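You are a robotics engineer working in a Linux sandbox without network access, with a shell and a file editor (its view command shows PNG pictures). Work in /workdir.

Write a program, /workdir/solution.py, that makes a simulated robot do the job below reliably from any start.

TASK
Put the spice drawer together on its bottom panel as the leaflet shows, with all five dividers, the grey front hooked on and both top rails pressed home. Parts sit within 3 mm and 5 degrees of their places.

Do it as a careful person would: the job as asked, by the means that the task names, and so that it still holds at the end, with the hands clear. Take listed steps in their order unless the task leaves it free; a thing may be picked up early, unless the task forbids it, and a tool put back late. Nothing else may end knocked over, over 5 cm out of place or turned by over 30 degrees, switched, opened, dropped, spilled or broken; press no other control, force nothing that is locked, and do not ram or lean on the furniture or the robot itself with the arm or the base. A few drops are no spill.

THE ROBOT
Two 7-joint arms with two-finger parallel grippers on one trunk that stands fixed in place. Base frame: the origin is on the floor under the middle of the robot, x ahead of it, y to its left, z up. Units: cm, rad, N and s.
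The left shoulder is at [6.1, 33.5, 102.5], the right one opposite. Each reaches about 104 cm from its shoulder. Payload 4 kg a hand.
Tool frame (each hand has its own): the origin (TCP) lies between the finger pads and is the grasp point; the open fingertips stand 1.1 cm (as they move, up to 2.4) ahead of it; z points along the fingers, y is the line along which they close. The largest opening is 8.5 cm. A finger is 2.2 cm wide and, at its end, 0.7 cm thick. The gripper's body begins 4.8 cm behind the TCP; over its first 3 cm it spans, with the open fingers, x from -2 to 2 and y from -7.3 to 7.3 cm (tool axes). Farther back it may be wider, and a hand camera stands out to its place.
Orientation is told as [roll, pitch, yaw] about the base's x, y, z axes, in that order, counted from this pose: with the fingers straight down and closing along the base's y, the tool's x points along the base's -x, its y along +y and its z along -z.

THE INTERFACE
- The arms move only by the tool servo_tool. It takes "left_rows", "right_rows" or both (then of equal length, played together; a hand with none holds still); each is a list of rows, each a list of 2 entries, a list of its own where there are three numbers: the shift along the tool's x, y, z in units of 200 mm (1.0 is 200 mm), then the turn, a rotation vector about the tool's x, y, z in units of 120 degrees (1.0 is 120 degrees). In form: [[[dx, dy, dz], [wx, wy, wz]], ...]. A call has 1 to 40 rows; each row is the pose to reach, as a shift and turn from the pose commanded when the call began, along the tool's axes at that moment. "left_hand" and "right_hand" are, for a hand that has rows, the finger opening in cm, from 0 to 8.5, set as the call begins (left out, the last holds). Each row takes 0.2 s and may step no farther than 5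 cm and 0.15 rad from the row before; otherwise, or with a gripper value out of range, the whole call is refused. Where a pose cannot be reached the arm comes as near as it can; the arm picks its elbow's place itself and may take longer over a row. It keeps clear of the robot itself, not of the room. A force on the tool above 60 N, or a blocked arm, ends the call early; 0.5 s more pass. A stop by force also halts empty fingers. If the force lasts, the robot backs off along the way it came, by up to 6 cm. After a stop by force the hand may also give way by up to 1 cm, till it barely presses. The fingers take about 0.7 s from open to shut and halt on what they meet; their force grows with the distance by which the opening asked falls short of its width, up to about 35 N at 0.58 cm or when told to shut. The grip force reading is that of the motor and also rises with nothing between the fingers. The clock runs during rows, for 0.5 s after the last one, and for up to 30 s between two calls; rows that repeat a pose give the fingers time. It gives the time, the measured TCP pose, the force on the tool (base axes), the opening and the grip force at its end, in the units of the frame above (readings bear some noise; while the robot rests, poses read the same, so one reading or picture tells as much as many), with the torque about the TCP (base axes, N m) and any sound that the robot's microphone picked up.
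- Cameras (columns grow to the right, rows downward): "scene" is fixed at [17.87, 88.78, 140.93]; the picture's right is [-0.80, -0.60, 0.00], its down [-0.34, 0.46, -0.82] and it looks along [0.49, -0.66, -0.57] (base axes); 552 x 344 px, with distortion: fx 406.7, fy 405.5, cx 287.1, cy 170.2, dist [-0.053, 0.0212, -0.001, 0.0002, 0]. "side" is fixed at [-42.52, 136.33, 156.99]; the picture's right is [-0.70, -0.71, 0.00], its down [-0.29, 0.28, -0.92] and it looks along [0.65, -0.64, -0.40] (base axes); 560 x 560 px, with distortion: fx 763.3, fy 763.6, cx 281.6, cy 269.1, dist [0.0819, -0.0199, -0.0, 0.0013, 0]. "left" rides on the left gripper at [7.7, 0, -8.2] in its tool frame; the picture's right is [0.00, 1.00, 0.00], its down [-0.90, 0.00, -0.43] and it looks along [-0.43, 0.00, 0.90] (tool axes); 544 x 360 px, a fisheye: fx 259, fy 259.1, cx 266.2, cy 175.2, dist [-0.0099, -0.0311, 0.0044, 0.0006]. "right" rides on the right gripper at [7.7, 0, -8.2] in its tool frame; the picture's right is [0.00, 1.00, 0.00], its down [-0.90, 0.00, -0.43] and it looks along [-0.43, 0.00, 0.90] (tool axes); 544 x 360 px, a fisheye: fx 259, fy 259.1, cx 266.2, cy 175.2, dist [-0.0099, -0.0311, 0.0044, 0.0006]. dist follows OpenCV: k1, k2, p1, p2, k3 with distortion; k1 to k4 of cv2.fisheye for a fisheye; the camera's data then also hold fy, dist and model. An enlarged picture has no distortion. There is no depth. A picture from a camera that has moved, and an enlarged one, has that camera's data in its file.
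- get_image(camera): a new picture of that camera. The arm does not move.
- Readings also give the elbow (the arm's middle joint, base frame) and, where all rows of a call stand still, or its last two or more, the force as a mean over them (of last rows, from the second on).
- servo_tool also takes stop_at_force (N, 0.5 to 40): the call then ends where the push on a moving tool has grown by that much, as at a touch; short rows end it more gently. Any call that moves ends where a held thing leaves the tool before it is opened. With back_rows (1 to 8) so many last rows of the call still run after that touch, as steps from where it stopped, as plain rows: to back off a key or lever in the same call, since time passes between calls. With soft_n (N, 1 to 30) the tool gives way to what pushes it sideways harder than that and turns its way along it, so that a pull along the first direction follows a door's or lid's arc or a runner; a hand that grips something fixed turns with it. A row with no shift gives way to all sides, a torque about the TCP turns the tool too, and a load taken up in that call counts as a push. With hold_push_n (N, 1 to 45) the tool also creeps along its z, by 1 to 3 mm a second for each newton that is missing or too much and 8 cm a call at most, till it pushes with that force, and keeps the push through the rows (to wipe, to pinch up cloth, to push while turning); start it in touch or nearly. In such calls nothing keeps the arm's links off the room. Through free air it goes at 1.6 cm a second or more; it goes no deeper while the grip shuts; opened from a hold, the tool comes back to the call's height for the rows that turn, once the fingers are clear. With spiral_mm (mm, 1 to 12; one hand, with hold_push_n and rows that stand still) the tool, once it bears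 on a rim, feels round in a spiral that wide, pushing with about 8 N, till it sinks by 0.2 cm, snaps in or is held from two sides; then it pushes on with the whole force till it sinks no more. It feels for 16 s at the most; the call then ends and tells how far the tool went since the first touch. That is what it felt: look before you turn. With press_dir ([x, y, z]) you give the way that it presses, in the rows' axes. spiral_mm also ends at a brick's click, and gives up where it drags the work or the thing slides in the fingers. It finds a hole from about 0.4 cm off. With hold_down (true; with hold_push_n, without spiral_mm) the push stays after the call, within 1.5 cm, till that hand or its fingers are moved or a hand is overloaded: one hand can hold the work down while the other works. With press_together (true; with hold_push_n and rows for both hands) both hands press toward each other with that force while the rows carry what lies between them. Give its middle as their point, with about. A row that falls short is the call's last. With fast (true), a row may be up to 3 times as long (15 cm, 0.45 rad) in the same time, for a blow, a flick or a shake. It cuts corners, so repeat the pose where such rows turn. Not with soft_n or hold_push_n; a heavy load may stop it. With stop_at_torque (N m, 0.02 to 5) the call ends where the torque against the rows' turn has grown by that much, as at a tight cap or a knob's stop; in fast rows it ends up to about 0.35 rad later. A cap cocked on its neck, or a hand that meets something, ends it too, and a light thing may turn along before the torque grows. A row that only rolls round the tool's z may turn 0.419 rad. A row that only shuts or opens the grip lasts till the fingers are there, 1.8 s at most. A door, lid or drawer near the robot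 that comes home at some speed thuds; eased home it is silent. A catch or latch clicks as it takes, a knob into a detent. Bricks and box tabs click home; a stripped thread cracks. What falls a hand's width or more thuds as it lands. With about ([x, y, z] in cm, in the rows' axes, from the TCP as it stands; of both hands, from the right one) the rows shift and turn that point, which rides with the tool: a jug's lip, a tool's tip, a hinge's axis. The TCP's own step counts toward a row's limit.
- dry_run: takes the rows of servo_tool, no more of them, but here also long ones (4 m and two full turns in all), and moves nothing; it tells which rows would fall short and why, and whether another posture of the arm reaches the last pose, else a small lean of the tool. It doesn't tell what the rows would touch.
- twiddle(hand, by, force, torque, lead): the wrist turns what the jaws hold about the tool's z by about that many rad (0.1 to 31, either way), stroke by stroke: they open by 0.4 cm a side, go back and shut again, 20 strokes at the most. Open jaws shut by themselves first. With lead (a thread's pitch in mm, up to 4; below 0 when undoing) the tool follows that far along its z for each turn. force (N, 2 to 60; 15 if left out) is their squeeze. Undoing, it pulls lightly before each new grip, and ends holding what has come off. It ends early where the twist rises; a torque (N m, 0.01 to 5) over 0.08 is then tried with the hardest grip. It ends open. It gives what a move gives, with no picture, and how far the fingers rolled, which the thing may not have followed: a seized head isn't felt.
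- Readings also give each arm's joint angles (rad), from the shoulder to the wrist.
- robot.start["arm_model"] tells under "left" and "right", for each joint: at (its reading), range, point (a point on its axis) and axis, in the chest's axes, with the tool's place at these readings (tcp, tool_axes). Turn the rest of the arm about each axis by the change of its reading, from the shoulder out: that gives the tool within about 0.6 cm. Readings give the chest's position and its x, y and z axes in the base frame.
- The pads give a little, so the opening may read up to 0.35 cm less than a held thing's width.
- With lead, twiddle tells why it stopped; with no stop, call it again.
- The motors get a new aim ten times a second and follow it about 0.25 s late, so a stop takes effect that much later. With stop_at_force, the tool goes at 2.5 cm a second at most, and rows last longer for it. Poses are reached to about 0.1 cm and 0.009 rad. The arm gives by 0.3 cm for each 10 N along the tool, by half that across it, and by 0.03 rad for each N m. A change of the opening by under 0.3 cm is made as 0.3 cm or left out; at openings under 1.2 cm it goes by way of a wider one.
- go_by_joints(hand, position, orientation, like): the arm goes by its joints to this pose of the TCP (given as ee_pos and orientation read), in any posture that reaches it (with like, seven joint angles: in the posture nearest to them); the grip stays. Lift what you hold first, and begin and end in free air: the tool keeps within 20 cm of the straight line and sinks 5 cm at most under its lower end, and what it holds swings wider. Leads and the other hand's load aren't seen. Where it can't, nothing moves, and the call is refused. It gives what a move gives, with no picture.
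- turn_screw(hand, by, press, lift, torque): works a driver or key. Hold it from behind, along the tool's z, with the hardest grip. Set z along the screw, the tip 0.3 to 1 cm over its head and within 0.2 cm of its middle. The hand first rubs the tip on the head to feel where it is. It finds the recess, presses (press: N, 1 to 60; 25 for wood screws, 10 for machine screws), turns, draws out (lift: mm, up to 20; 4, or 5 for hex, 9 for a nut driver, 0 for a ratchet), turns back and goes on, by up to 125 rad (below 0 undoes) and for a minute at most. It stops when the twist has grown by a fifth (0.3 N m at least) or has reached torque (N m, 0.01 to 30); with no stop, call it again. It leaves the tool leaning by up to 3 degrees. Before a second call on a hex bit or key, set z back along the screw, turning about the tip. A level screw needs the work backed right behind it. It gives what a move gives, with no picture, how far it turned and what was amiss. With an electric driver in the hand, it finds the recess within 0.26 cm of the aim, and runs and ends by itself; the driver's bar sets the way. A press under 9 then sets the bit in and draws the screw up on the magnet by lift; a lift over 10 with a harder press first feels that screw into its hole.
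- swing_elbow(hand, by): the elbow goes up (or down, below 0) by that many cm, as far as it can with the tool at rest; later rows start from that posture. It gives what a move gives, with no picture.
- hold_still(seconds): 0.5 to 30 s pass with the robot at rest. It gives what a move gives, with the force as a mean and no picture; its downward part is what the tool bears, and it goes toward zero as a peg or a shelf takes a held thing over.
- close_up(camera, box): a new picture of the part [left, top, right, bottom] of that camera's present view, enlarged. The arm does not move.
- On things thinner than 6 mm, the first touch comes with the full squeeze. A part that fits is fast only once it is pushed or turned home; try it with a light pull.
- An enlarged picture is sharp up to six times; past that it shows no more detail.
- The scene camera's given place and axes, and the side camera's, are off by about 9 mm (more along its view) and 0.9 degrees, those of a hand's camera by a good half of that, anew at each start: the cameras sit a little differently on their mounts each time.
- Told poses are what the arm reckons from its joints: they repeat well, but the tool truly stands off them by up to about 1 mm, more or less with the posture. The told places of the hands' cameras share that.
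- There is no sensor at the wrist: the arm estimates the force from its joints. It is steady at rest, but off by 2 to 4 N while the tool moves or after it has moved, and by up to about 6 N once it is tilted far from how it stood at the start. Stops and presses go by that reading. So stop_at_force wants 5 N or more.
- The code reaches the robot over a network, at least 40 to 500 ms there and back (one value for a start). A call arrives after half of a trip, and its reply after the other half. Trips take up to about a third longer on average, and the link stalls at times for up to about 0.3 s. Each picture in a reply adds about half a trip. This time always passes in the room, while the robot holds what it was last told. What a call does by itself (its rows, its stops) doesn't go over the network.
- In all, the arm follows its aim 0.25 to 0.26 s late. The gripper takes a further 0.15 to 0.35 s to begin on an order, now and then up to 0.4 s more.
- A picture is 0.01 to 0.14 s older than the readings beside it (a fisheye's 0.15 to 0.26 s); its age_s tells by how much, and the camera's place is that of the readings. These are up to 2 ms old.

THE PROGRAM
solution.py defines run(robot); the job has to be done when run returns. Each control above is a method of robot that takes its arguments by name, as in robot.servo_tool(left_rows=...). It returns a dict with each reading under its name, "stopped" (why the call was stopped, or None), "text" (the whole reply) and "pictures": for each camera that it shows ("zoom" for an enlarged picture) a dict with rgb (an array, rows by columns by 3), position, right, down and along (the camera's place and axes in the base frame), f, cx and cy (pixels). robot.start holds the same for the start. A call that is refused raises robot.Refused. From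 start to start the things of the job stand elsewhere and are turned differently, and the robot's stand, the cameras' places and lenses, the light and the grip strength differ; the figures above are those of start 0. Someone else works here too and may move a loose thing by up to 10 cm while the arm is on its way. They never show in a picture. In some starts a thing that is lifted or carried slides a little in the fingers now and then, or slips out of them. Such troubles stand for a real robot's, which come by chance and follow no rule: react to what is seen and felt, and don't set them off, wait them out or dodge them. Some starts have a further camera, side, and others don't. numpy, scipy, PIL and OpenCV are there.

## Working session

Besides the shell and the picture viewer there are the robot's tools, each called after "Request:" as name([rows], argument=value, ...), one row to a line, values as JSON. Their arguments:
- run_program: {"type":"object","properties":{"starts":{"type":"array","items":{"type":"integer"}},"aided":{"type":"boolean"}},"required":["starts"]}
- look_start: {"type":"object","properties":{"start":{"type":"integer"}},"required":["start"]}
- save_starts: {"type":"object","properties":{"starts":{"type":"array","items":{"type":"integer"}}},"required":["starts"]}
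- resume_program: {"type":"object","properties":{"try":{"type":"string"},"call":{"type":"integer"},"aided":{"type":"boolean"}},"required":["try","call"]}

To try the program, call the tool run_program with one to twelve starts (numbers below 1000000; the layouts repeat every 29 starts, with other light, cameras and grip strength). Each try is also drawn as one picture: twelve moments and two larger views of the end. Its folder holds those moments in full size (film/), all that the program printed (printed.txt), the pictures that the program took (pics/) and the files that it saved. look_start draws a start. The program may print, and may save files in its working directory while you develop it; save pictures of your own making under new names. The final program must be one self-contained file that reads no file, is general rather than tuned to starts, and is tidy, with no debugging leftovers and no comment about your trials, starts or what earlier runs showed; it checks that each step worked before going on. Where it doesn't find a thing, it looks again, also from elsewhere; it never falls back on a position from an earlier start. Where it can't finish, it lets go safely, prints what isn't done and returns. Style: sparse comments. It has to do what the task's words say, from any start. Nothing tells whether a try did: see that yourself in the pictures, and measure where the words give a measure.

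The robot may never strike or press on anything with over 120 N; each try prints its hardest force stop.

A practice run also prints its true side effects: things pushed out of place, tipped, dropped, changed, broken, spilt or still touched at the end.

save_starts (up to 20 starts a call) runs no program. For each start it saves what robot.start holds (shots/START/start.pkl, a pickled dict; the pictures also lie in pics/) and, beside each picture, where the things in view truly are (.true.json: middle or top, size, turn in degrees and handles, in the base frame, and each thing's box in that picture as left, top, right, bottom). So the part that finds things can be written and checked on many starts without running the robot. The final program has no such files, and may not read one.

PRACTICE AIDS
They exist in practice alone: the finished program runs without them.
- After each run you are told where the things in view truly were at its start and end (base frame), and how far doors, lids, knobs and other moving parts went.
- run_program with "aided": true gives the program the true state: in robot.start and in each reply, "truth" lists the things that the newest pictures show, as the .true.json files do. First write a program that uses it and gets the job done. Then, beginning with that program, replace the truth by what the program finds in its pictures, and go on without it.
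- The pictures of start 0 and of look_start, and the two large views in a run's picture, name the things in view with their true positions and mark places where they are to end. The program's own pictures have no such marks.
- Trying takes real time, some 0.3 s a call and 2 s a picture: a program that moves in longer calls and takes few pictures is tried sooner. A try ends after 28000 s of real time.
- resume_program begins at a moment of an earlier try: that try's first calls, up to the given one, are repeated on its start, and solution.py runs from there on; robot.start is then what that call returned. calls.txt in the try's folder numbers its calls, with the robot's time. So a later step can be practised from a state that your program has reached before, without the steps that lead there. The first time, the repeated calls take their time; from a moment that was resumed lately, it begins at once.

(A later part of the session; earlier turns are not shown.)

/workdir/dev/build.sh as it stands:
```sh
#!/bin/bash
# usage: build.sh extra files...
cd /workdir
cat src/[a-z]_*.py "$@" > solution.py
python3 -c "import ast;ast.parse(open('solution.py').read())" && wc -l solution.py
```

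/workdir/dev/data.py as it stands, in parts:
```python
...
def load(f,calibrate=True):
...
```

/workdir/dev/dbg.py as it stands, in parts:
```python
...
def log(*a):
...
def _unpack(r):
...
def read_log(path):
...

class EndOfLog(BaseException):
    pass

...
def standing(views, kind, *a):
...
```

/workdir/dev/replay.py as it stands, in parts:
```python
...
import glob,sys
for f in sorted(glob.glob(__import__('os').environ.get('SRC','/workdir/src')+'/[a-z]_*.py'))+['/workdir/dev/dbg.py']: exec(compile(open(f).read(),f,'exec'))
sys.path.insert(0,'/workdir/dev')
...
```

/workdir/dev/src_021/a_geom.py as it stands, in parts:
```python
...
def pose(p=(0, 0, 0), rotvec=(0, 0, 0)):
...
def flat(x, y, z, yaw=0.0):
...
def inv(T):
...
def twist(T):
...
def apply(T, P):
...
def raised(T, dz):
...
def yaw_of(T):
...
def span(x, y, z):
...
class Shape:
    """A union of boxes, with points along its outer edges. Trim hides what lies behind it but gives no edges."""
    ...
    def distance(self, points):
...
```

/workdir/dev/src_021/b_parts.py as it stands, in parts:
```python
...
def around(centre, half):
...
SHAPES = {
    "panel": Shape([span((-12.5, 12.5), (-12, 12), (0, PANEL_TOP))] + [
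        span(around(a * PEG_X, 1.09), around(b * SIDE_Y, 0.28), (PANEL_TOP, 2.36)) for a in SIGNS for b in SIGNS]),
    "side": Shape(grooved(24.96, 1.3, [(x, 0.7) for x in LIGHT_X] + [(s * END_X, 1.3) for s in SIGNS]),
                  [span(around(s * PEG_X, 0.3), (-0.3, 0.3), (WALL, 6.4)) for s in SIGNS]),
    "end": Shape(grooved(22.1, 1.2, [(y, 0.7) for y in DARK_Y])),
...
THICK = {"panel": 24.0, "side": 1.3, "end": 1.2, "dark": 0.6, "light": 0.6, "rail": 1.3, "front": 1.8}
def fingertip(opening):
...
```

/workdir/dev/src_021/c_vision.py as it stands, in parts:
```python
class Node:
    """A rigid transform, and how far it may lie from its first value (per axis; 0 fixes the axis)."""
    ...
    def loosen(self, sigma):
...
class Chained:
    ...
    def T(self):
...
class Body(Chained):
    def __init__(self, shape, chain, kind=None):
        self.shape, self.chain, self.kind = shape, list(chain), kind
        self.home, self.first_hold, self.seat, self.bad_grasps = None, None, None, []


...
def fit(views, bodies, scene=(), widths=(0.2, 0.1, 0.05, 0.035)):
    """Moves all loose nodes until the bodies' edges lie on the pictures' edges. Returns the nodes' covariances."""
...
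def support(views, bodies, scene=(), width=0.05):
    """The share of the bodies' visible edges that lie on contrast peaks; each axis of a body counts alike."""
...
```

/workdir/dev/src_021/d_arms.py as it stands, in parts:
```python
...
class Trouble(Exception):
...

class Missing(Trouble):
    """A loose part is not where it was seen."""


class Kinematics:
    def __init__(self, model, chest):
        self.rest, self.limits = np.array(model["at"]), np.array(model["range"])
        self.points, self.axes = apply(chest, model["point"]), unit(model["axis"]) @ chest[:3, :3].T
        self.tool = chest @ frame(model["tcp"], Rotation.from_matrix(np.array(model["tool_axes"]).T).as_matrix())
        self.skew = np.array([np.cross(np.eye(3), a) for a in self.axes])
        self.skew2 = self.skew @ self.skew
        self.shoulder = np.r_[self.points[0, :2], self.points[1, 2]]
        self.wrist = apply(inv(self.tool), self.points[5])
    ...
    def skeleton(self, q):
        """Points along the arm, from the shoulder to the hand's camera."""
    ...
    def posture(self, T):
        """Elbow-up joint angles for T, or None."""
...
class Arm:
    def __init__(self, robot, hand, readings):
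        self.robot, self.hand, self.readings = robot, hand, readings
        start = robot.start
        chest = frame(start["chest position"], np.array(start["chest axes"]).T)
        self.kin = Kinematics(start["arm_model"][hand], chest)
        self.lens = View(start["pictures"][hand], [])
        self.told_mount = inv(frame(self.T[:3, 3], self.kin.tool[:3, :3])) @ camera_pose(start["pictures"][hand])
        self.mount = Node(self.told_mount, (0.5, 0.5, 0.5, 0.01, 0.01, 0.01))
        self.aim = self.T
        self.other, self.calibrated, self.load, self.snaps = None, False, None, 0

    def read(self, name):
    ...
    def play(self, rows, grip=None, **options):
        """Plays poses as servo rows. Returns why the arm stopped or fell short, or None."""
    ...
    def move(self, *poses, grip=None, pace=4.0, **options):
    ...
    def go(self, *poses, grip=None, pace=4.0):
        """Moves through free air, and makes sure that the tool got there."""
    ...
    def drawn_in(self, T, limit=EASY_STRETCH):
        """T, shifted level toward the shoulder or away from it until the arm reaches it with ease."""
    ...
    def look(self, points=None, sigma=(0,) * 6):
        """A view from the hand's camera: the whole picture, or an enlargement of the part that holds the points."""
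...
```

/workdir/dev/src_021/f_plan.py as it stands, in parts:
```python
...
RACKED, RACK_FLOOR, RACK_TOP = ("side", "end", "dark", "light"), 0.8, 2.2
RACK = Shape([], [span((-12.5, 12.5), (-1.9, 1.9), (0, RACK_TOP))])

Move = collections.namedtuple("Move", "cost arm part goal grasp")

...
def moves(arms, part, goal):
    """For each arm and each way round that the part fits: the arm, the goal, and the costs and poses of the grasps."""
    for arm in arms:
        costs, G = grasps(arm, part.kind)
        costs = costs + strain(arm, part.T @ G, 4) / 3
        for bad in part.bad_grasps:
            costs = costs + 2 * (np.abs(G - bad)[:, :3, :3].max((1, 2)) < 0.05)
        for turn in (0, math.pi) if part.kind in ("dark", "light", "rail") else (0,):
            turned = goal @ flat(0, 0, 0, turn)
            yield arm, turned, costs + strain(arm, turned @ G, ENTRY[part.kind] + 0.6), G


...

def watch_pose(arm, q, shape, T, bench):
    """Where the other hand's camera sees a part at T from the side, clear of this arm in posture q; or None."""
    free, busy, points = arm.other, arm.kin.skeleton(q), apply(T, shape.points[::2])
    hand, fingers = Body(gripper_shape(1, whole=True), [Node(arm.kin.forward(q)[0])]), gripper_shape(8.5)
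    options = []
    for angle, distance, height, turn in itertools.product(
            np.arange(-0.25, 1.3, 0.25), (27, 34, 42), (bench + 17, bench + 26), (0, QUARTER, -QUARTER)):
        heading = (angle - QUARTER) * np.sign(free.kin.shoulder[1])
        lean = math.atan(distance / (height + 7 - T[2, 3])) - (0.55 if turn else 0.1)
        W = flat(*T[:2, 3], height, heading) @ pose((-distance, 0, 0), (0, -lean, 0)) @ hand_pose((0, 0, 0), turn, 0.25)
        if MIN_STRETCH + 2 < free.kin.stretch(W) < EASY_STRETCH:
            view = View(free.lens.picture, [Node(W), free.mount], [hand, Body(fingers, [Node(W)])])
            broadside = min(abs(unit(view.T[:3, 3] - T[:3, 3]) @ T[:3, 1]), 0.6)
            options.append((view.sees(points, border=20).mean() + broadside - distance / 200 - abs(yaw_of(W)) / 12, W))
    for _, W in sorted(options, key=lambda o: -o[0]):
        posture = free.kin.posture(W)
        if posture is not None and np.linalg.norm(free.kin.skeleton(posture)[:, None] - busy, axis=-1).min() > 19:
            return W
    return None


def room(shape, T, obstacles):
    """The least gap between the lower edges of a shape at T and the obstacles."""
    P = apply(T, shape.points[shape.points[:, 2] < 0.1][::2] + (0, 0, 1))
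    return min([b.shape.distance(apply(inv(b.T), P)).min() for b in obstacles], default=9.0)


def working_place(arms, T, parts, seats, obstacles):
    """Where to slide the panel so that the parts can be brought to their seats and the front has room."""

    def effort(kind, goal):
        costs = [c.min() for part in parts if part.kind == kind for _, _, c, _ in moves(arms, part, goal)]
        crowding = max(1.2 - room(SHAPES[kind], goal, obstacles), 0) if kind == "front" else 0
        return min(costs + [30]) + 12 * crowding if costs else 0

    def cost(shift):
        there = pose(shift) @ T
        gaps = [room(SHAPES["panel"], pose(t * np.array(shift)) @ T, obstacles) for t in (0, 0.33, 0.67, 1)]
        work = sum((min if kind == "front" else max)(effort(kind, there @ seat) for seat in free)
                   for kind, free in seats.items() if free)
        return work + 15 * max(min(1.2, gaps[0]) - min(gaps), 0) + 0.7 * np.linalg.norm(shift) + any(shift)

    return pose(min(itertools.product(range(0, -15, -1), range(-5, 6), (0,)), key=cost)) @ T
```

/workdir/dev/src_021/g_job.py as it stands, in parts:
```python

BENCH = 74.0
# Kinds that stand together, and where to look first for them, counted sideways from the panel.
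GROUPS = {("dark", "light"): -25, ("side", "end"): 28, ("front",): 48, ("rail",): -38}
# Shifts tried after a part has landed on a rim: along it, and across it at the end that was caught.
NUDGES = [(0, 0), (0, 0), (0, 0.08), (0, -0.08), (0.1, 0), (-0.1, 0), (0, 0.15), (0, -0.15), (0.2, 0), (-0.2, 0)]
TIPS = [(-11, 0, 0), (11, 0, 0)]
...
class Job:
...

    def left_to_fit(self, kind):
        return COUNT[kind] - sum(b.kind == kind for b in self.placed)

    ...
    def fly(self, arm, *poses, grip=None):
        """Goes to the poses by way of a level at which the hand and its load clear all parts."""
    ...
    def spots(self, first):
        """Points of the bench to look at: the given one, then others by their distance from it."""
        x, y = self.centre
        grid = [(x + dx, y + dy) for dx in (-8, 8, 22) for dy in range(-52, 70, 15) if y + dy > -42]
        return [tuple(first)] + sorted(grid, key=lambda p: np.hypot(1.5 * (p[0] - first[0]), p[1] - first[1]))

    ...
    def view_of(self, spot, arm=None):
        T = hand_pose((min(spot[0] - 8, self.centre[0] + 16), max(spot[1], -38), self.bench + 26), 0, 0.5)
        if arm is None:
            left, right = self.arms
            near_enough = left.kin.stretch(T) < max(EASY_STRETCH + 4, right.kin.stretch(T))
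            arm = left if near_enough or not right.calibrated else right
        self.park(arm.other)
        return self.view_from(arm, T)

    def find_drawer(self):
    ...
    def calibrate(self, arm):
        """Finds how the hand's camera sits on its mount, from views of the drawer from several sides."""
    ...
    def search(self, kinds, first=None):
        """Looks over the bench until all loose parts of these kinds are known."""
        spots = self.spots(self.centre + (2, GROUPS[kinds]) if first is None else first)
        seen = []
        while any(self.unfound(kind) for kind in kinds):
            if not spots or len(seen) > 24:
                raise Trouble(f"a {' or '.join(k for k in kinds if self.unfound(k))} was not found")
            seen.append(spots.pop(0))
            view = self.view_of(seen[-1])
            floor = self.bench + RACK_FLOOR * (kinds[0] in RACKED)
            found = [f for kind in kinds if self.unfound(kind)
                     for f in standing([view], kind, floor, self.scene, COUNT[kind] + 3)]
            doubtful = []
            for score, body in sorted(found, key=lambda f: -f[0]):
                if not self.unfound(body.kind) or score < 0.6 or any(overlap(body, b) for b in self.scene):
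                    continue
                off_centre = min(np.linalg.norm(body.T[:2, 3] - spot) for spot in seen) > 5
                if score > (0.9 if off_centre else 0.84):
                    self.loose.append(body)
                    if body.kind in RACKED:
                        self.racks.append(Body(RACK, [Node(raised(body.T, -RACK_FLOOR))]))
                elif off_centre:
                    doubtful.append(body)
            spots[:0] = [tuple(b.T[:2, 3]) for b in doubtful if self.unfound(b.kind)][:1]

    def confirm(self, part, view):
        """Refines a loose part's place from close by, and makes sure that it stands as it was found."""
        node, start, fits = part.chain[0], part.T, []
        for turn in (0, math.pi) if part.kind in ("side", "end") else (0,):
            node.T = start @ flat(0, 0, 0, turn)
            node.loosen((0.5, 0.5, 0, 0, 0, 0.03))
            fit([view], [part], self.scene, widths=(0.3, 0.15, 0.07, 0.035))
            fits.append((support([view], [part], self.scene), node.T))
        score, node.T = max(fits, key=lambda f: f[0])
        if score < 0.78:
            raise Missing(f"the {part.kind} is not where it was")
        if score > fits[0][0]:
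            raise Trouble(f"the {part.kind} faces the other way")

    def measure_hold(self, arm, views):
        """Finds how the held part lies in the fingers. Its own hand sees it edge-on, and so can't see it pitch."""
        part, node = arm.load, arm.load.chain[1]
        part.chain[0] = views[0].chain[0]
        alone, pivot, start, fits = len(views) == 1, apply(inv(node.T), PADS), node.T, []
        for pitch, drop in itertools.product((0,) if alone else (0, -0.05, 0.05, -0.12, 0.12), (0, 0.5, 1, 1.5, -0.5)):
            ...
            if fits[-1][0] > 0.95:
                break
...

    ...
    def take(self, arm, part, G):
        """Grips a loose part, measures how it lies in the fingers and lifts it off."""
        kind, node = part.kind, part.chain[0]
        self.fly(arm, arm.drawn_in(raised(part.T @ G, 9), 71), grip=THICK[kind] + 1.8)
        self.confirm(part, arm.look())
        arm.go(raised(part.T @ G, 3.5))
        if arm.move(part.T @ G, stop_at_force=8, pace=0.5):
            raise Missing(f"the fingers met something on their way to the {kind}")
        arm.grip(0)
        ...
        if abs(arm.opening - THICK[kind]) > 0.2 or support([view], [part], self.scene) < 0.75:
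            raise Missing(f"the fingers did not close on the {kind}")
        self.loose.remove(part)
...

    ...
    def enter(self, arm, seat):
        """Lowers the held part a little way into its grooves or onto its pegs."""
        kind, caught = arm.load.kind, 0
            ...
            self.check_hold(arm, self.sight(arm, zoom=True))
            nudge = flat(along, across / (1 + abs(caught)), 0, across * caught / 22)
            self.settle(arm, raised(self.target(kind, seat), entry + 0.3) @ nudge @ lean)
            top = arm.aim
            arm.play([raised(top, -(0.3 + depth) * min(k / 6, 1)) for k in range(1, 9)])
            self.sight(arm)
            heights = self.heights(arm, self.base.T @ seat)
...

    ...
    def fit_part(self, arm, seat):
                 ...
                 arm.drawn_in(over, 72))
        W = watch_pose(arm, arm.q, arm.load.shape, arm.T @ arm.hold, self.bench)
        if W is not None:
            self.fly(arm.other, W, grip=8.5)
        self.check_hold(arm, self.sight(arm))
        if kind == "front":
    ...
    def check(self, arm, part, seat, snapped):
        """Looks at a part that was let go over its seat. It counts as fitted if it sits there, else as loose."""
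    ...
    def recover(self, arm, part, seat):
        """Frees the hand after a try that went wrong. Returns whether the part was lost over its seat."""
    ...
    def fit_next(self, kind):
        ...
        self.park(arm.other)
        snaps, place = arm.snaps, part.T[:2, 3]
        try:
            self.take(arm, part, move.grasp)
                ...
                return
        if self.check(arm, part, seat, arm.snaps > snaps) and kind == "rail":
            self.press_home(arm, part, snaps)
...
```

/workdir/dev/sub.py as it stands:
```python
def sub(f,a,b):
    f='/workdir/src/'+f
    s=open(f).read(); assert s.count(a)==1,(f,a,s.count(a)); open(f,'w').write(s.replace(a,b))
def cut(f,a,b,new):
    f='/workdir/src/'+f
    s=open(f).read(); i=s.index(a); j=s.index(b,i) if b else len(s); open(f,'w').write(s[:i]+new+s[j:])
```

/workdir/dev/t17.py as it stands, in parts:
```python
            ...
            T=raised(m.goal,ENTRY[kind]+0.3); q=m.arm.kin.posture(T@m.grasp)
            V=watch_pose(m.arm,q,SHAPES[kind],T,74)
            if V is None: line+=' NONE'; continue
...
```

View /workdir/start0/pics/000_side.png

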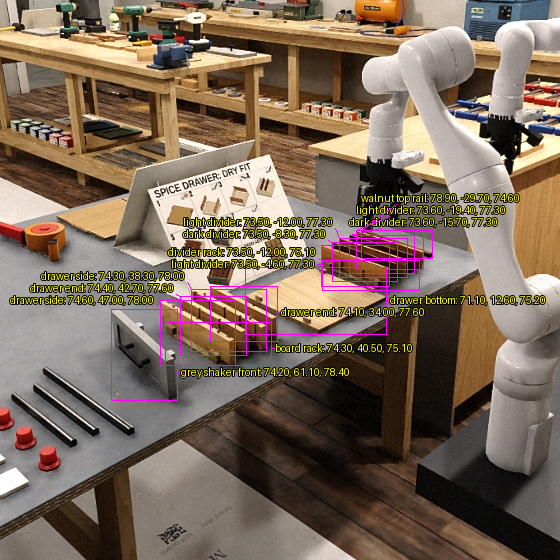

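```bash
cd /workdir && cat > /tmp/ed.py <<'EOF'
exec(open('/workdir/dev/sub.py').read())
# watch poses
sub('f_plan.py','''def watch_pose(arm, q, shape, T, bench):
    """Where the other hand's camera sees a part at T from the side, clear of this arm in posture q; or None."""''',
'''def watch_poses(arm, q, shape, T, bench):
    """Where the other hand's camera sees a part at T from the side, clear of this arm in posture q; best first."""''')
cut('f_plan.py','''        posture = free.kin.posture(W)
''','''

def room(''','''        posture = free.kin.posture(W)
        if posture is not None:
            links = free.kin.skeleton(posture)
            if np.linalg.norm(links[:, None] - busy, axis=-1).min() > 19 and TRUNK.distance(links[8:]).min() > 9:
                yield W
''')
sub('f_plan.py','''RACK = Shape([], [span((-12.5, 12.5), (-1.9, 1.9), (0, RACK_TOP))])
''','''RACK = Shape([], [span((-12.5, 12.5), (-1.9, 1.9), (0, RACK_TOP))])
TRUNK = Shape([], [span((-20, 14), (-24, 24), (0, 125))])
''')
sub('g_job.py','''        W = watch_pose(arm, arm.q, arm.load.shape, arm.T @ arm.hold, self.bench)
        if W is not None:
            self.fly(arm.other, W, grip=8.5)
''','''        for W in itertools.islice(watch_poses(arm, arm.q, arm.load.shape, arm.T @ arm.hold, self.bench), 4):
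            with contextlib.suppress(Trouble):
                self.fly(arm.other, W, grip=8.5)
                break
''')
# bad grasps by place
sub('f_plan.py','''        for bad in part.bad_grasps:
            costs = costs + 2 * (np.abs(G - bad)[:, :3, :3].max((1, 2)) < 0.05)
''','''        for bad in arm.bad_grasps:
            costs = costs + 2 * ((np.abs(part.T @ G - bad) * (1, 1, 1, 0.02)).max((1, 2)) < 0.07)
''')
sub('c_vision.py','self.home, self.first_hold, self.seat, self.bad_grasps = None, None, None, []','self.home, self.first_hold, self.seat = None, None, None')
sub('d_arms.py','self.other, self.calibrated, self.load, self.snaps = None, False, None, 0','self.other, self.calibrated, self.load, self.snaps, self.bad_grasps = None, False, None, 0, []')
cut('g_job.py','''        snaps, place = arm.snaps, part.T[:2, 3]
''','''        if self.check(arm, part''','''        snaps, grasp = arm.snaps, part.T @ move.grasp
        try:
            self.take(arm, part, move.grasp)
            self.fit_part(arm, seat)
        except Trouble as trouble:
            print(f"Trying again: {trouble}.")
            untaken = part in self.loose
            if not self.recover(arm, part, seat):
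                if not isinstance(trouble, Slipped):
                    arm.bad_grasps.append(grasp)
                if untaken:
                    self.loose = [b for b in self.loose if b.kind not in kinds]
                    self.search(kinds, grasp[:2, 3])
                elif not isinstance(trouble, Slipped):
                    self.find_drawer()
                return
''')
# search bounds
sub('g_job.py','''BENCH = 74.0
''','''# The height of the bench, and the y at which a higher one adjoins it.
BENCH, BENCH_END = 74.0, -45.0
''')
sub('g_job.py','''if y + dy > -42]''','''if y + dy > BENCH_END + 3]''')
sub('g_job.py','''max(spot[1], -38)''','''max(spot[1], BENCH_END + 7)''')
sub('g_job.py','''                    continue
                off_centre =''','''                    continue
                if body.T[1, 3] < BENCH_END or body.T[0, 3] > self.centre[0] + 35:
                    continue
                off_centre =''')
# finger clearance
sub('g_job.py','''        self.fly(arm, arm.drawn_in(raised(part.T @ G, 9), 71), grip=THICK[kind] + 1.8)
        self.confirm(part, arm.look())
        arm.go(raised(part.T @ G, 3.5))
''','''        self.fly(arm, arm.drawn_in(raised(part.T @ G, 9), 71), grip=THICK[kind] + 1.8)
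        self.confirm(part, arm.look())
        neighbours = [b for b in self.scene + self.racks * (kind not in RACKED) if b is not part]
        arm.go(raised(part.T @ G, 3.5), grip=THICK[kind] + 2 * np.clip(finger_room(part, G, neighbours) - 1.05, 0.2, 0.9))
''')
sub('f_plan.py','''def working_place(''','''def finger_room(part, G, obstacles):
    """The least gap between the obstacles and the faces of a part where the grasp G holds it."""
    pads = itertools.product((-1.2, 0, 1.2), around(0, THICK[part.kind] / 2), (0, fingertip(THICK[part.kind])))
    P = apply(part.T @ G, list(pads))
    return min([b.shape.distance(apply(inv(b.T), P)).min() for b in obstacles], default=9.0)


def working_place(''')
# entry
cut('g_job.py','NUDGES = [','TIPS =','''NUDGES = [(0, 0), (0.05, 0), (0, 0.1), (0, -0.1), (0.12, 0), (-0.1, 0), (0, 0.17), (0, -0.17), (0.2, 0), (-0.2, 0)]
''')
sub('g_job.py','''# Shifts tried after a part has landed on a rim: along it, and across it at the end that was caught.''','''# Shifts tried after a part has landed on a rim: away from the end that was caught, and across the part at that end.''')
sub('g_job.py','''"""Lowers the held part a little way into its grooves or onto its pegs."""''','''"""Lowers the held part a little way into its grooves or onto its pegs, circling to find them."""''')
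sub('g_job.py','''nudge = flat(along, across''','''nudge = flat(along * (-caught or 1), across''')
sub('g_job.py','''            arm.play([raised(top, -(0.3 + depth) * min(k / 6, 1)) for k in range(1, 9)])
''','''            circling = [(min(0.12, 0.015 * (31 - k)), 1.1 * k, 0.2 + (depth + 0.1) * k / 31) for k in range(32)]
            rows = [pose((r * math.cos(a), r * math.sin(a), -drop)) @ top for r, a, drop in circling]
            arm.play(rows + rows[-1:])
''')
EOF
python3 /tmp/ed.py && sed -i 's/V=watch_pose(m.arm,q,SHAPES\[kind\],T,74)/V=next(watch_poses(m.arm,q,SHAPES[kind],T,74),None)/' dev/t17.py && time python3 dev/t17.py | cut -c1-200
```

```text
 0 64,13 |si L81/39 L85/39 |en L61/32 L81/30! |da L81/40 R83/40 |li R62/30 L61/32 R62/30 |fr L23/39 |ra R83/40 R69/40
 1 61,20 |si L72/39 L86/39 |en L52/32 L32/40 |da L86/40 L86/40 |li L70/38 R53/37 R53/37 |fr L32/39 |ra L72/40 R88/40
 2 65,9 |si L88/39 L88/39 |en L68/32 L88/30! |da L88/40 L88/40 |li L67/30 L68/32 R55/30 |fr L43/37 |ra R76/40 R76/40
 3 63,28 |si L53/30 L26/39 |en L76/32 L88/40 |da L61/38 L61/40 |li L62/32 L62/32 L62/32 |fr L78/39 |ra L53/32 R61/48
 4 65,13 |si L83/39 L83/39 |en L63/32 L83/30! |da L83/40 R81/40 |li L63/32 L62/30 R60/30 |fr L21/39 |ra L69/40 R81/40
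 5 58,15 |si L56/31 L29/31! |en L75/32 L77/40 |da R48/48 R48/47 |li L75/32 L75/32 R87/40 |fr L77/39 |ra R54/48 R48/48
 6 60,14 |si L72/39 L86/39 |en L52/32 L32/40 |da L86/40 R88/40 |li L70/38 R53/47 R71/30 |fr L32/39 |ra R88/40 R88/40
 7 62,24 |si L81/39 L85/39 |en L47/32 L25/32 |da L81/40 L81/40 |li R44/48 L64/38 L47/32 |fr L23/39 |ra L67/40 R83/40
 8 59,17 |si L53/31 L31/39 |en L71/32 L71/32 |da R52/47 R89/30 |li L71/32 L71/32 L71/32 |fr L73/39 |ra R58/48 R52/48
 9 60,27 |si L63/31! L53/30 |en L74/40 L74/40 |da L57/30* L43/32 |li L88/40 L88/40 L88/40 |fr L88/37 |ra L58/32 R47/48
10 61,14 |si L53/31 L30/39 |en L72/32 L74/40 |da R90/30 R59/40 |li L72/32 L72/32 R90/40 |fr L74/39 |ra R88/38 R51/48
11 68,15 |si L83/28 L72/29 |en L73/40 L87/40 |da L44/32 L58/32 |li R69/32 L87/40 R69/32 |fr L87/39 |ra L60/40 R33/40*
12 65,17 |si L85/39 L81/39 |en L65/32 L85/30! |da L85/40 R79/40 |li R48/40 L65/32 L64/30 |fr L56/31! |ra L71/40 R79/40
13 64,19 |si L61/31 L82/29! |en L82/40 L82/40 |da L61/30* L47/32 |li L66/32 L66/32 R66/32 |fr L82/39 |ra L62/32 R43/48
14 64,15 |si L83/39 L83/39 |en L63/32 L83/30! |da L83/40 R81/40 |li L63/32 L62/30 R42/47 |fr L21/39 |ra L69/40 R81/40
15 65,13 |si L85/39 L81/39 |en L65/32 L85/30! |da L85/40 R79/40 |li L65/32 L64/30 R58/30 |fr L40/37 |ra R79/40 R65/40
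16 64,22 |si L82/39 L84/39 |en L62/32 L68/30! |da L84/40 L82/40 |li L66/38 L80/38 L63/38 |fr L25/31 |ra L84/40 R82/40
17 66,15 |si L84/39 L82/39 |en L64/32 L84/30! |da L82/40 L82/40 |li L64/32 L63/30 R59/30 |fr L22/31 |ra L70/40 R80/40
18 65,25 |si L87/39 L79/39 |en L62/31 L56/38 |da L87/40 L87/40 |li L52/30 L85/38 L53/32 |fr L58/31! |ra L87/40 R77/40
19 64,23 |si L84/39 L82/39 |en L59/29 L53/38 |da L82/40 L82/40 |li L82/38 L67/38 L50/32 |fr L55/31! |ra L70/40 R80/40
20 59,8 |si L82/39 L82/39 |en L62/32 L24/32 |da L84/40 L84/40 |li L82/30! L61/30 R61/30 |fr L61/31 |ra L68/40 R68/40
21 55,14 |si L87/39 L79/39 |en L19/32 L52/32 |da L87/40 L87/40 |li L66/30 L87/30! L58/30! |fr L52/31 |ra R77/40 R63/40
22 61,18 |si L81/39 L85/39 |en L61/32 L25/32 |da L81/40 L81/40 |li L60/30 L60/30 R44/47 |fr L26/31 |ra L81/40 R69/40
23 64,33 |si L90/39 L90/39 |en L56/32 L76/30! |da L90/40 L90/40 |li L55/30 L55/30 L56/32 |fr L45/39! |ra R74/40 L76/40
24 68,16 |si L86/39 L86/39 |en L59/32 L59/30 |da L86/40 R81/40 |li L59/32 L59/30 L59/32 |fr L63/37! |ra R86/48 R70/40
25 66,10 |si L86/39 L80/39 |en L66/32 L86/30! |da R88/40 R88/40 |li L66/32 L52/32 R57/30 |fr L86/29! |ra R78/40 R78/40
26 58,30 |si L74/39 L74/39 |en L30/40 L57/40 |da L88/40 L88/40 |li L30/40 L43/40 R65/48 |fr L30/39 |ra L74/40 L74/40
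27 64,21 |si L83/39 L83/39 |en L63/32 L83/30! |da L83/40 L83/40 |li L62/30 L49/32 L62/30 |fr L20/47 |ra L83/40 R81/40
28 65,32 |si L66/31 L66/31 |en L51/40 L36/40 |da L83/40 L83/40 |li L36/40 L36/40 L51/40 |fr L36/39 |ra L68/40 L68/40
real	0m53.782s
user	0m53.505s
sys	0m0.406s
```

```bash
cd /workdir && cat > /tmp/ed.py <<'EOF'
exec(open('/workdir/dev/sub.py').read())
cut('d_arms.py','class Missing','class Kinematics','')
cut('g_job.py','    def confirm(','    def measure_hold','''    def confirm(self, part, view):
        """Refines a loose part's place from close by. Returns whether it faces the way that it seemed to."""
        node, start, fits = part.chain[0], part.T, []
        for turn in (0, math.pi) if part.kind in ("side", "end") else (0,):
            node.T = start @ flat(0, 0, 0, turn)
            node.loosen((0.5, 0.5, 0, 0, 0, 0.03))
            fit([view], [part], self.scene, widths=(0.3, 0.15, 0.07, 0.035))
            fits.append((support([view], [part], self.scene), node.T))
        score, node.T = max(fits, key=lambda f: f[0])
        if score < 0.78:
            raise Trouble(f"the {part.kind} is not where it was")
        return score == fits[0][0]

''')
sub('g_job.py','''        self.fly(arm, arm.drawn_in(raised(part.T @ G, 9), 71), grip=THICK[kind] + 1.8)
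        self.confirm(part, arm.look())
''','')
sub('g_job.py','raise Missing(f"the fingers met','raise Trouble(f"the fingers met')
sub('g_job.py','raise Missing(f"the fingers did','raise Trouble(f"the fingers did')
sub('g_job.py','''        try:
            self.take(arm, part, move.grasp)
''','''        try:
            self.fly(arm, arm.drawn_in(raised(grasp, 9), 71), grip=THICK[kind] + 1.8)
            if not self.confirm(part, arm.look()):
                return
            self.take(arm, part, move.grasp)
''')
EOF
python3 /tmp/ed.py; grep -n Missing src/*.py; grep -n "Trying\|RAISED\|slipped" runs/017_start101/trace.txt | cut -c1-220; cat runs/017_start101/printed.txt
```

```text
136:  [200-200] confirm(dark@[68.31 -7.41 74.81]/9.5, view) RAISED Missing: the dark is not where it was
137:  [198-200] take(left, dark@[68.31 -7.41 74.81]/9.5, [-0.68  0.    5.  ]/0.0) RAISED Missing: the dark is not where it was
152:  [227-227] confirm(dark@[67.9  -7.29 74.86]/8.6, view) RAISED Missing: the dark is not where it was
153:  [225-227] take(left, dark@[67.9  -7.29 74.86]/8.6, [-0.68  0.    5.  ]/0.0) RAISED Missing: the dark is not where it was
165:  [242-242] confirm(dark@[67.89 -7.25 74.86]/8.5, view) RAISED Missing: the dark is not where it was
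166:  [240-242] take(left, dark@[67.89 -7.25 74.86]/8.5, [-0.68  0.    5.  ]/0.0) RAISED Missing: the dark is not where it was
177:  [249-255] take(left, dark@[67.96 -7.16 74.86]/9.0, [-0.68  0.    5.  ]/0.0) RAISED Missing: the fingers did not close on the dark
Trying again: the dark slipped out of the left hand.
Trying again: the dark is not where it was.
Trying again: the dark is not where it was.
Trying again: the dark is not where it was.
Trying again: the fingers did not close on the dark.
Trying again: the light sticks above its seat.
The drawer is assembled.
calls 619 t 1023.2
```

```bash
cd /workdir && sed -n 120,200p runs/017_start101/trace.txt | cut -c1-250 | grep -v "view_of\|locate" | head -70; python3 dev/pics.py runs/017_start101 2 1.3 200 227 251 254
```

```text
  [175-176] sight(left) -> None hold [ 0.1 -0.  -0.  -0.   0.1  0.9] base [-0.2  0.1  0.3  0.   0.   1.4]
  [166-176] enter(left, [0.  3.6 1.2]/180.0) -> None miss [ 0.  -0.1 51.9  0.7 -3.6  0.5] F [ 1.2 -0.1  2.8] M [-0.12  0.45  0.07] w 0.61
  [176-177] sink(left, [63.79 10.94 75.2 ]/1.4) -> True miss [ 0.6 -0.3  0.3 -0.1 -5.6  0.9] F [1.4 0.7 5.8] M [-0.16  0.92 -0.08] w 0.61
  [177-178] push(left, 8) -> None F [0.7 0.9 7.2] M [-0.13  0.9  -0.07] w 0.61
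  [181-183] check(left, dark@[63.8  10.88 80.44]/1.3, [0.  3.6 1.2]/180.0, False) -> True [-0.2  0.7  0.   0.   0.  -2. ] true dark[63.9, 11.0, 77.7]/-89/t0/z[75.2, 80.2] panel[63.7, 14.7, 75.2]/-89/t0/z[74.0, 76.4]
[183 t=307] fit_next(dark) ...
  [183-183] plan(dark) -> left dark@[68.29 -7.25 74.81]/9.1 -> [63.72 18.17 75.22]/1.4 cost 0.0 G [-0.7  0.   5. ] tilt 0.55 
  [187-187] confirm(dark@[68.29 -7.25 74.81]/9.1, view) -> None dark@[68.34 -7.27 74.81]/9.3 0.94 true dark[68.3, -7.2, 77.3]/-81/t0/z[74.8, 79.8]
  [194-194] slide(left, (view)) -> 0.000 0.85 [68.32 -7.32 77.34] true dark[68.3, -7.2, 79.8]/-81/t0/z[77.3, 82.3]
  [183-194] take(left, dark@[68.29 -7.25 74.81]/9.1, [-0.68  0.    5.  ]/0.0) -> None F [ 1.   0.3 -1.6] M [ 0.02  0.09 -0.1 ] w 0.61
    !! call 195 servo_tool: stopped in row 5 (left hand): the held thing left the tool; the commanded pose is now the measured one []
  [195-198] recover(left, dark@[68.32 -7.32 77.34]/9.5, [ 0.  -3.6  1.2]/180.0) -> False 
[198 t=329] fit_next(dark) ...
  [198-198] plan(dark) -> left dark@[68.31 -7.41 74.81]/9.5 -> [63.72 18.17 75.22]/1.4 cost 0.0 G [-0.7  0.   5. ] tilt 0.55 
  [200-200] confirm(dark@[68.31 -7.41 74.81]/9.5, view) RAISED Missing: the dark is not where it was
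  [198-200] take(left, dark@[68.31 -7.41 74.81]/9.5, [-0.68  0.    5.  ]/0.0) RAISED Missing: the dark is not where it was
  [200-203] recover(left, dark@[68.34 -7.64 74.8 ]/9.3, [ 0.  -3.6  1.2]/180.0) -> False 
      cand dark 0.74@69,-7/9 0.67@60,-46/85 0.51@61,-29/177 0.45@63,-22/-1 0.42@57,-29/179
      cand light 1.00@68,-4/9 1.00@69,-11/9 1.00@70,-18/9 0.77@70,-3/9 0.55@65,16/176 0.00@63,26/0
  [206-215] calibrate(right) -> None [ 0.481  0.469  1.584  0.002  0.005 -0.001] panel@[63.79 14.59 74.05]/-179.1
      cand dark 0.76@45,-68/-0 0.61@48,-68/-0 0.59@55,-50/90 0.53@59,-33/177 0.50@61,-26/-2
      cand dark 0.85@79,-4/12 0.61@34,-40/20 0.61@35,-42/-0 0.58@58,-33/177 0.44@59,-27/178
      cand dark 0.90@68,-7/9 0.70@76,15/91 0.64@73,-7/9 0.48@63,-29/177 0.48@64,-22/-1
  found (light@[67.68 -3.66 74.83]/9.2,light@[ 68.88 -10.94  74.84]/9.3,light@[ 70.05 -18.26  74.83]/9.4,dark@[67.9  -7.29 74.86]/8.6)
[225 t=387] fit_next(dark) ...
  [225-225] plan(dark) -> left dark@[67.9  -7.29 74.86]/8.6 -> [63.74 18.19 75.25]/0.9 cost 0.0 G [-0.7  0.   5. ] tilt 0.55 
  [227-227] confirm(dark@[67.9  -7.29 74.86]/8.6, view) RAISED Missing: the dark is not where it was
  [225-227] take(left, dark@[67.9  -7.29 74.86]/8.6, [-0.68  0.    5.  ]/0.0) RAISED Missing: the dark is not where it was
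  [227-230] recover(left, dark@[67.85 -7.17 74.86]/9.1, [-0.  -3.6  1.2]/180.0) -> False 
      cand dark 0.74@69,-7/9 0.67@50,-40/0 0.66@60,-46/86 0.45@61,-29/177 0.42@63,-23/179
      cand light 1.00@68,-4/9 1.00@69,-11/9 1.00@70,-18/9 0.81@70,-3/9 0.51@64,16/175 0.00@63,26/0
      cand dark 0.89@79,-4/14 0.63@58,-33/177 0.57@35,-41/1 0.50@59,-26/178 0.45@34,-39/20
      cand dark 0.89@68,-7/9 0.71@75,16/91 0.62@76,10/91 0.48@64,-22/179 0.43@63,-28/177
  found (light@[67.68 -3.67 74.85]/9.3,light@[ 68.87 -10.95  74.85]/9.3,light@[ 70.07 -18.27  74.84]/9.3,dark@[67.89 -7.25 74.86]/8.5)
[240 t=418] fit_next(dark) ...
  [240-240] plan(dark) -> left dark@[67.89 -7.25 74.86]/8.5 -> [63.74 18.19 75.25]/0.9 cost 0.0 G [-0.7  0.   5. ] tilt 0.55 
  [242-242] confirm(dark@[67.89 -7.25 74.86]/8.5, view) RAISED Missing: the dark is not where it was
  [240-242] take(left, dark@[67.89 -7.25 74.86]/8.5, [-0.68  0.    5.  ]/0.0) RAISED Missing: the dark is not where it was
  [242-245] recover(left, dark@[67.85 -7.18 74.86]/9.1, [-0.  -3.6  1.2]/180.0) -> False 
      cand dark 0.72@69,-7/9 0.47@63,-22/-1 0.45@61,-29/177 0.44@56,-29/179 0.42@57,-29/179
      cand light 1.00@68,-4/9 1.00@69,-11/9 1.00@70,-18/9 0.75@71,-3/9 0.73@69,-3/9 0.48@64,16/175
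      cand dark 0.91@68,-7/9 0.59@57,-46/89 0.43@62,-29/177 0.39@63,-22/179 0.36@63,-22/174
  found (light@[67.69 -3.69 74.85]/9.2,light@[ 68.88 -10.96  74.85]/9.3,light@[ 70.08 -18.28  74.85]/9.3,dark@[67.96 -7.16 74.86]/9.0)
[249 t=434] fit_next(dark) ...
  [249-249] plan(dark) -> left dark@[67.96 -7.16 74.86]/9.0 -> [63.74 18.19 75.25]/0.9 cost 0.0 G [-0.7  0.   5. ] tilt 0.55 
  [251-251] confirm(dark@[67.96 -7.16 74.86]/9.0, view) -> None dark@[67.84 -7.2  74.86]/9.1 0.81 true dark[68.2, -7.2, 78.1]/-82/t7/z[74.7, 81.5]
  [249-255] take(left, dark@[67.96 -7.16 74.86]/9.0, [-0.68  0.    5.  ]/0.0) RAISED Missing: the fingers did not close on the dark
  [255-258] recover(left, dark@[67.85 -7.28 74.86]/9.8, [-0.  -3.6  1.2]/180.0) -> False 
      cand dark 1.00@68,-7/9 0.70@50,-40/-0 0.58@71,-7/9 0.47@63,-22/179 0.43@61,-29/177
      cand light 1.00@70,-18/9 1.00@68,-4/9 1.00@69,-11/9 0.81@71,-3/9 0.54@65,16/176 0.00@63,26/2
  found (light@[ 70.05 -18.17  74.84]/9.3,light@[67.65 -3.58 74.86]/9.2,light@[ 68.85 -10.86  74.85]/9.2,dark@[68.35 -7.23 74.84]/9.2)
[260 t=451] fit_next(dark) ...
  [260-260] plan(dark) -> left dark@[68.35 -7.23 74.84]/9.2 -> [63.74 18.19 75.25]/0.9 cost 0.0 G [-0.7  0.   5. ] tilt 0.55 
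  [262-262] confirm(dark@[68.35 -7.23 74.84]/9.2, view) -> None dark@[68.36 -7.28 74.84]/9.1 0.95 true dark[68.4, -7.1, 77.3]/-81/t0/z[74.8, 79.8]
  [268-268] slide(left, (view)) -> 0 0.94 [68.33 -7.35 77.37] true dark[68.4, -7.2, 79.8]/-81/t0/z[77.3, 82.3]
  [260-268] take(left, dark@[68.35 -7.23 74.84]/9.2, [-0.68  0.    5.  ]/0.0) -> None F [ 1.1  0.6 -3.3] M [-0.19  0.08 -0.12] w 0.61
  [270-270] slide(left, (view)) -> 0 0.91 [63.74 18.17 82.83] true dark[63.8, 18.3, 85.3]/-90/t0/z[82.7, 87.8]
  [269-270] sight(left) -> None hold [ 0.   0.1 -0.1 -0.1  0.8 -0.7] base [-0.2  0.9 -0.2 -0.  -0.   8.8]
  [272-272] slide(left, (view)) -> 0 0.93 [63.74 18.08 81.13] true dark[63.8, 18.2, 83.6]/-89/t0/z[81.0, 86.1]
  [271-273] sight(left) -> None hold [-0.   0.1 -0.3 -0.   1.5 -1.9] base [ 0.3 -0.2  0.   0.   0.  -0.4]
  [273-280] settle(left, [63.68 18.12 81.14]/1.3) -> None [-0.   0.2  0.  -0.7 -3.8  0.7]
  [282-282] slide(left, (view)) -> 0 0.92 [63.7  18.09 80.4 ] true dark[63.7, 18.3, 82.9]/-89/t0/z[80.4, 85.4]
  [281-282] sight(left) -> None hold [ 0.1  0.1 -0.1 -0.1  0.6 -0.4] base [-0.2  0.2 -0.   0.   0.   0.4]
  [270-282] enter(left, [-0.  -3.6  1.2]/180.0) -> None miss [-0.3  0.4 51.9 -0.7 -2.7  1.8] F [ 0.4 -1.2  0.9] M [-0.05  0.14  0.06] w 0.61
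  [282-283] sink(left, [63.71 18.1  75.23]/1.4) -> True miss [ 0.4  0.5  0.1 -2.4 -3.6  0.6] F [-1.4  0.   6. ] M [ 0.05  0.45 -0.11] w 0.61
  [283-284] push(left, 8) -> None F [-2.1  0.3  7.5] M [ 0.08  0.14 -0.11] w 0.61
['200 left', '227 left', '251 left']
```

View /workdir/view/m.png

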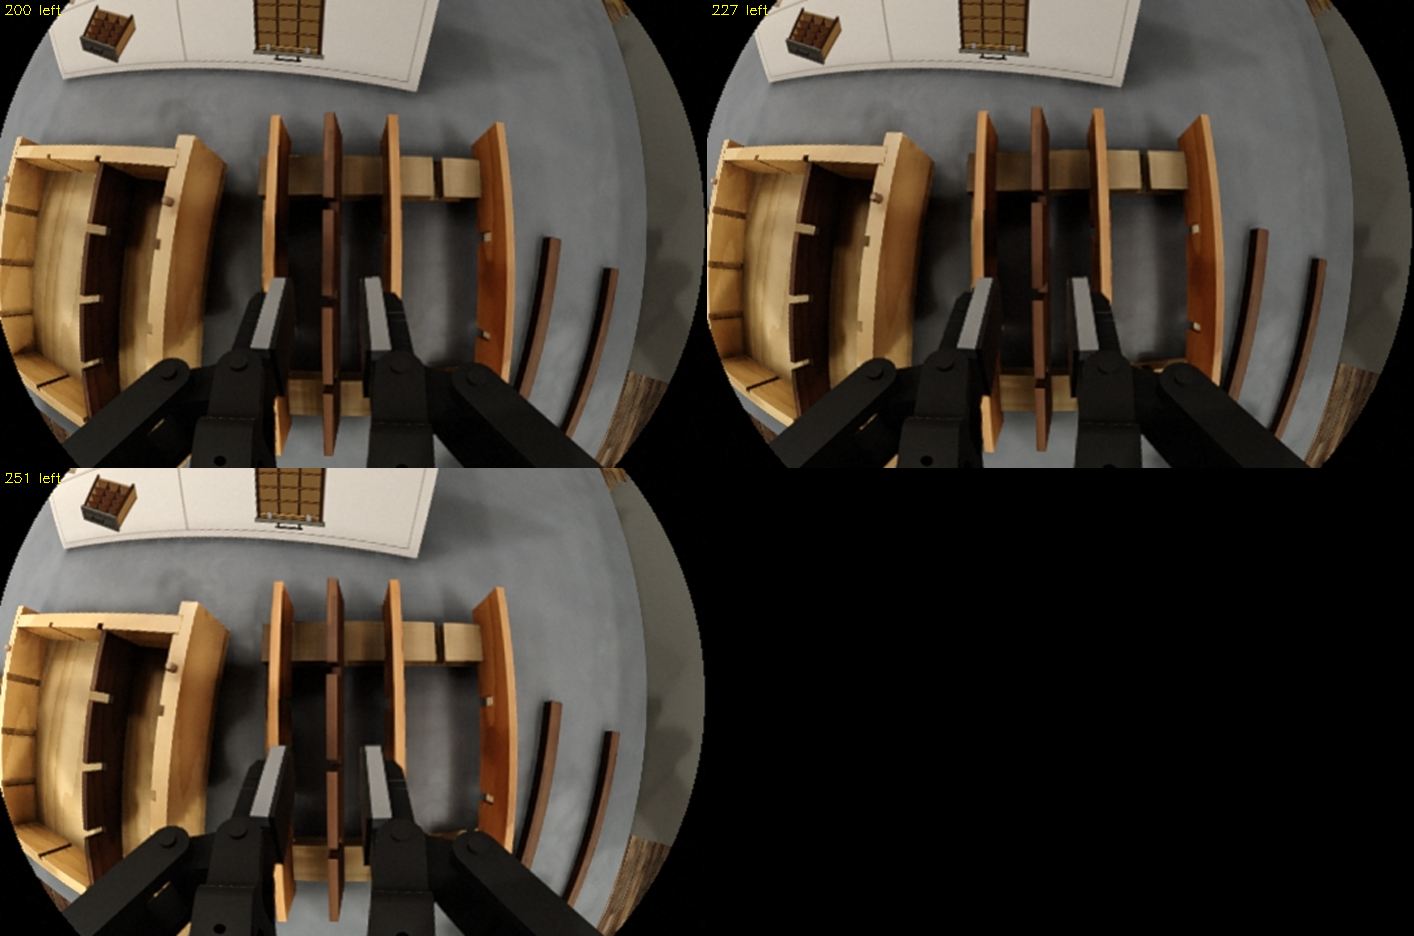

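```bash
cd /workdir && cat > /tmp/ed.py <<'EOF'
exec(open('/workdir/dev/sub.py').read())
cut('g_job.py','    def confirm(','    def measure_hold','''    def confirm(self, part, view):
        """Refines a loose part's place from close by. Returns whether it faces the way that it seemed to."""
        node, start = part.chain[0], part.T
        level = flat(*start[:2, 3], self.floor(part.kind), yaw_of(start))
        # A part that has fallen back into its rack may rest with one end on top of it.
        for pitches in [(0,), (-0.11, 0.11)][:1 + (part.kind in RACKED)]:
            fits = []
            for turn, pitch in itertools.product((0, math.pi) if part.kind in ("side", "end") else (0,), pitches):
                node.T = level @ pose((0, 0, 7 * abs(pitch)), (0, pitch, 0)) @ flat(0, 0, 0, turn)
                node.loosen((0.5, 0.5, abs(pitch), 0.1 * pitch, 0.1 * pitch, 0.03))
                fit([view], [part], self.scene, widths=(0.3, 0.15, 0.07, 0.035))
                fits.append((support([view], [part], self.scene), turn, node.T))
            score, turn, node.T = max(fits, key=lambda f: f[0])
            if score > 0.78 + 0.07 * any(pitches):
                return not turn
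        raise Trouble(f"the {part.kind} is not where it was")

''')
sub('g_job.py','''    def left_to_fit(self''','''    def floor(self, kind):
        return self.bench + RACK_FLOOR * (kind in RACKED)

    def left_to_fit(self''')
sub('g_job.py','''            floor = self.bench + RACK_FLOOR * (kinds[0] in RACKED)
''','')
sub('g_job.py','standing([view], kind, floor, self.scene','standing([view], kind, self.floor(kind), self.scene')
sub('g_job.py','node.loosen((0.5, 0.5, abs(pitch), 0.1 * pitch, 0.1 * pitch, 0.03))','node.loosen((0.5, 0.5, 0.1, 0.01, 0.01, 0.03) if pitch else (0.5, 0.5, 0, 0, 0, 0.03))')
EOF
python3 /tmp/ed.py; grep -n "calibrate(left" runs/017_start101/trace.txt | cut -c1-200
cat > dev/t18.py <<'EOF'
import glob
for f in sorted(glob.glob('/workdir/src/[a-z]_*.py')): exec(open(f).read())
import pickle
src=open('/workdir/dev/dbg.py').read(); exec(src[:src.index('class EndOfLog')])
L=read_log('/workdir/runs/017_start101/log.pkl')
class R: start=_unpack(L[0][2])
job=Job(R); arm=job.arms[0]
import re
m=[l for l in open('/workdir/runs/017_start101/trace.txt') if 'calibrate(left' in l][0]
d=np.array(re.search(r'None \[(.*?)\]',m).group(1).split(),float)
arm.mount=Node(arm.told_mount@pose(d[:3],d[3:])); job.base.T=flat(63.79,14.59,74.03,math.radians(-179.1))
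for n,(x,y,a) in ((200,(68.31,-7.41,9.5)),(227,(67.9,-7.29,8.6)),(251,(67.96,-7.16,9)),(262,(68.35,-7.23,9.2))):
    for k in range(1,n+1):
        if isinstance(L[k][2],dict): arm.readings.update(L[k][2])
    R.get_image=lambda camera: _unpack(L[n][2])
    part=Body(SHAPES['dark'],[Node(flat(x,y,74.83,math.radians(a)))],'dark'); job.loose=[part]
    v=arm.look()
    try: print(n,job.confirm(part,v),twist(part.T),support([v],[part],job.scene))
    except Trouble as e: print(n,e,twist(part.T),support([v],[part],job.scene))
EOF
python3 dev/t18.py
```

```text
6:  [5-13] calibrate(left) -> None [ 0.792 -0.115  0.667  0.     0.002 -0.001] panel@[65.91 14.9  74.02]/1.7
200 the dark is not where it was [68.485 -7.465 75.616  0.003 -0.107  0.191] 0.625232595230489
227 the dark is not where it was [67.778 -7.165 75.588  0.017 -0.108  0.154] 0.7142611970391685
251 True [67.828 -7.191 74.83   0.    -0.     0.159] 0.8138660308033412
262 True [68.347 -7.278 74.83   0.     0.     0.159] 0.9490859644324943
```

```bash
cd /workdir && cat > /tmp/ed.py <<'EOF'
exec(open('/workdir/dev/sub.py').read())
sub('g_job.py','(-0.11, 0.11)','(-0.09, 0.09)')
sub('g_job.py','pose((0, 0, 7 * abs(pitch)), (0, pitch, 0))','pose((0, 0, 8 * abs(pitch)), (0, pitch, 0))')
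sub('g_job.py','(0.5, 0.5, 0.1, 0.01, 0.01, 0.03) if pitch','(0.5, 0.5, 0.1, 0.08, 0.01, 0.03) if pitch')
EOF
python3 /tmp/ed.py; python3 dev/t18.py
cat >> dev/t18.py <<'EOF'
n=200
for k in range(1,n+1):
    if isinstance(L[k][2],dict): arm.readings.update(L[k][2])
v=arm.look()
print([t for t in L[n][2]['truth'] if 'dark' in t['name']])
out=[]
for pitch,roll in itertools.product((-.09,.09),(-.1,-.05,0,.05,.1)):
    part=Body(SHAPES['dark'],[Node(flat(68.2,-7.2,78.1,math.radians(8))@pose((0,0,0),(roll,pitch,0))@pose((0,0,-2.5)),(0.5,0.5,0.1,0.05,0.01,0.03))],'dark'); job.loose=[part]
    fit([v],[part],job.scene,widths=(0.3,0.15,0.07,0.035)); print(pitch,roll,twist(part.T),apply(part.T,(0,0,2.5)),round(support([v],[part],job.scene),2))
EOF
python3 dev/t18.py | tail -11
```

```text
200 the dark is not where it was [68.456 -7.633 75.585 -0.039 -0.095  0.187] 0.6585460113599185
227 True [68.333 -6.975 75.61   0.037 -0.085  0.156] 0.9412495505209542
251 True [67.828 -7.191 74.83   0.    -0.     0.159] 0.8138660308033412
262 True [68.347 -7.278 74.83   0.     0.     0.159] 0.9490859644324943
[{'name': 'dark divider', 'centre': [68.2, -7.2, 78.1], 'size': [0.6, 21.3, 5.0], 'yaw': -82.0, 'tilt': 7, 'foot_top_z': [74.7, 81.5]}, {'name': 'dark divider', 'centre': [63.9, 11.0, 77.7], 'size': [0.6, 21.3, 5.0], 'yaw': -89.0, 'tilt': 0, 'foot_top_z': [75.2, 80.2]}]
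-0.09 -0.1 [68.416 -7.58  75.658 -0.083 -0.094  0.151] [68.167 -7.391 78.138] 0.89
-0.09 -0.05 [68.414 -7.559 75.655 -0.079 -0.094  0.152] [68.166 -7.381 78.137] 0.91
-0.09 0 [68.41  -7.527 75.648 -0.072 -0.094  0.152] [68.163 -7.366 78.131] 0.91
-0.09 0.05 [68.315 -6.908 75.646  0.053 -0.085  0.158] [68.115 -7.057 78.133] 0.93
-0.09 0.1 [68.302 -6.939 75.616  0.108 -0.079  0.123] [68.122 -7.219 78.093] 0.65
0.09 -0.1 [67.722 -7.431 75.565 -0.047  0.086  0.166] [67.928 -7.296 78.053] 0.66
0.09 -0.05 [67.867 -7.034 75.608  0.027  0.092  0.163] [68.101 -7.083 78.097] 0.65
0.09 0 [67.878 -7.    75.62   0.034  0.092  0.163] [68.114 -7.066 78.108] 0.66
0.09 0.05 [67.923 -7.08  75.646  0.07   0.096  0.126] [68.172 -7.24  78.129] 0.49
0.09 0.1 [67.868 -7.061 75.625  0.081  0.096  0.126] [68.119 -7.248 78.106] 0.52
```

```bash
cd /workdir && dev/build.sh dev/dbg.py && rm -rf dev/src_023 && cp -r src dev/src_023
```

```text
1510 solution.py
```

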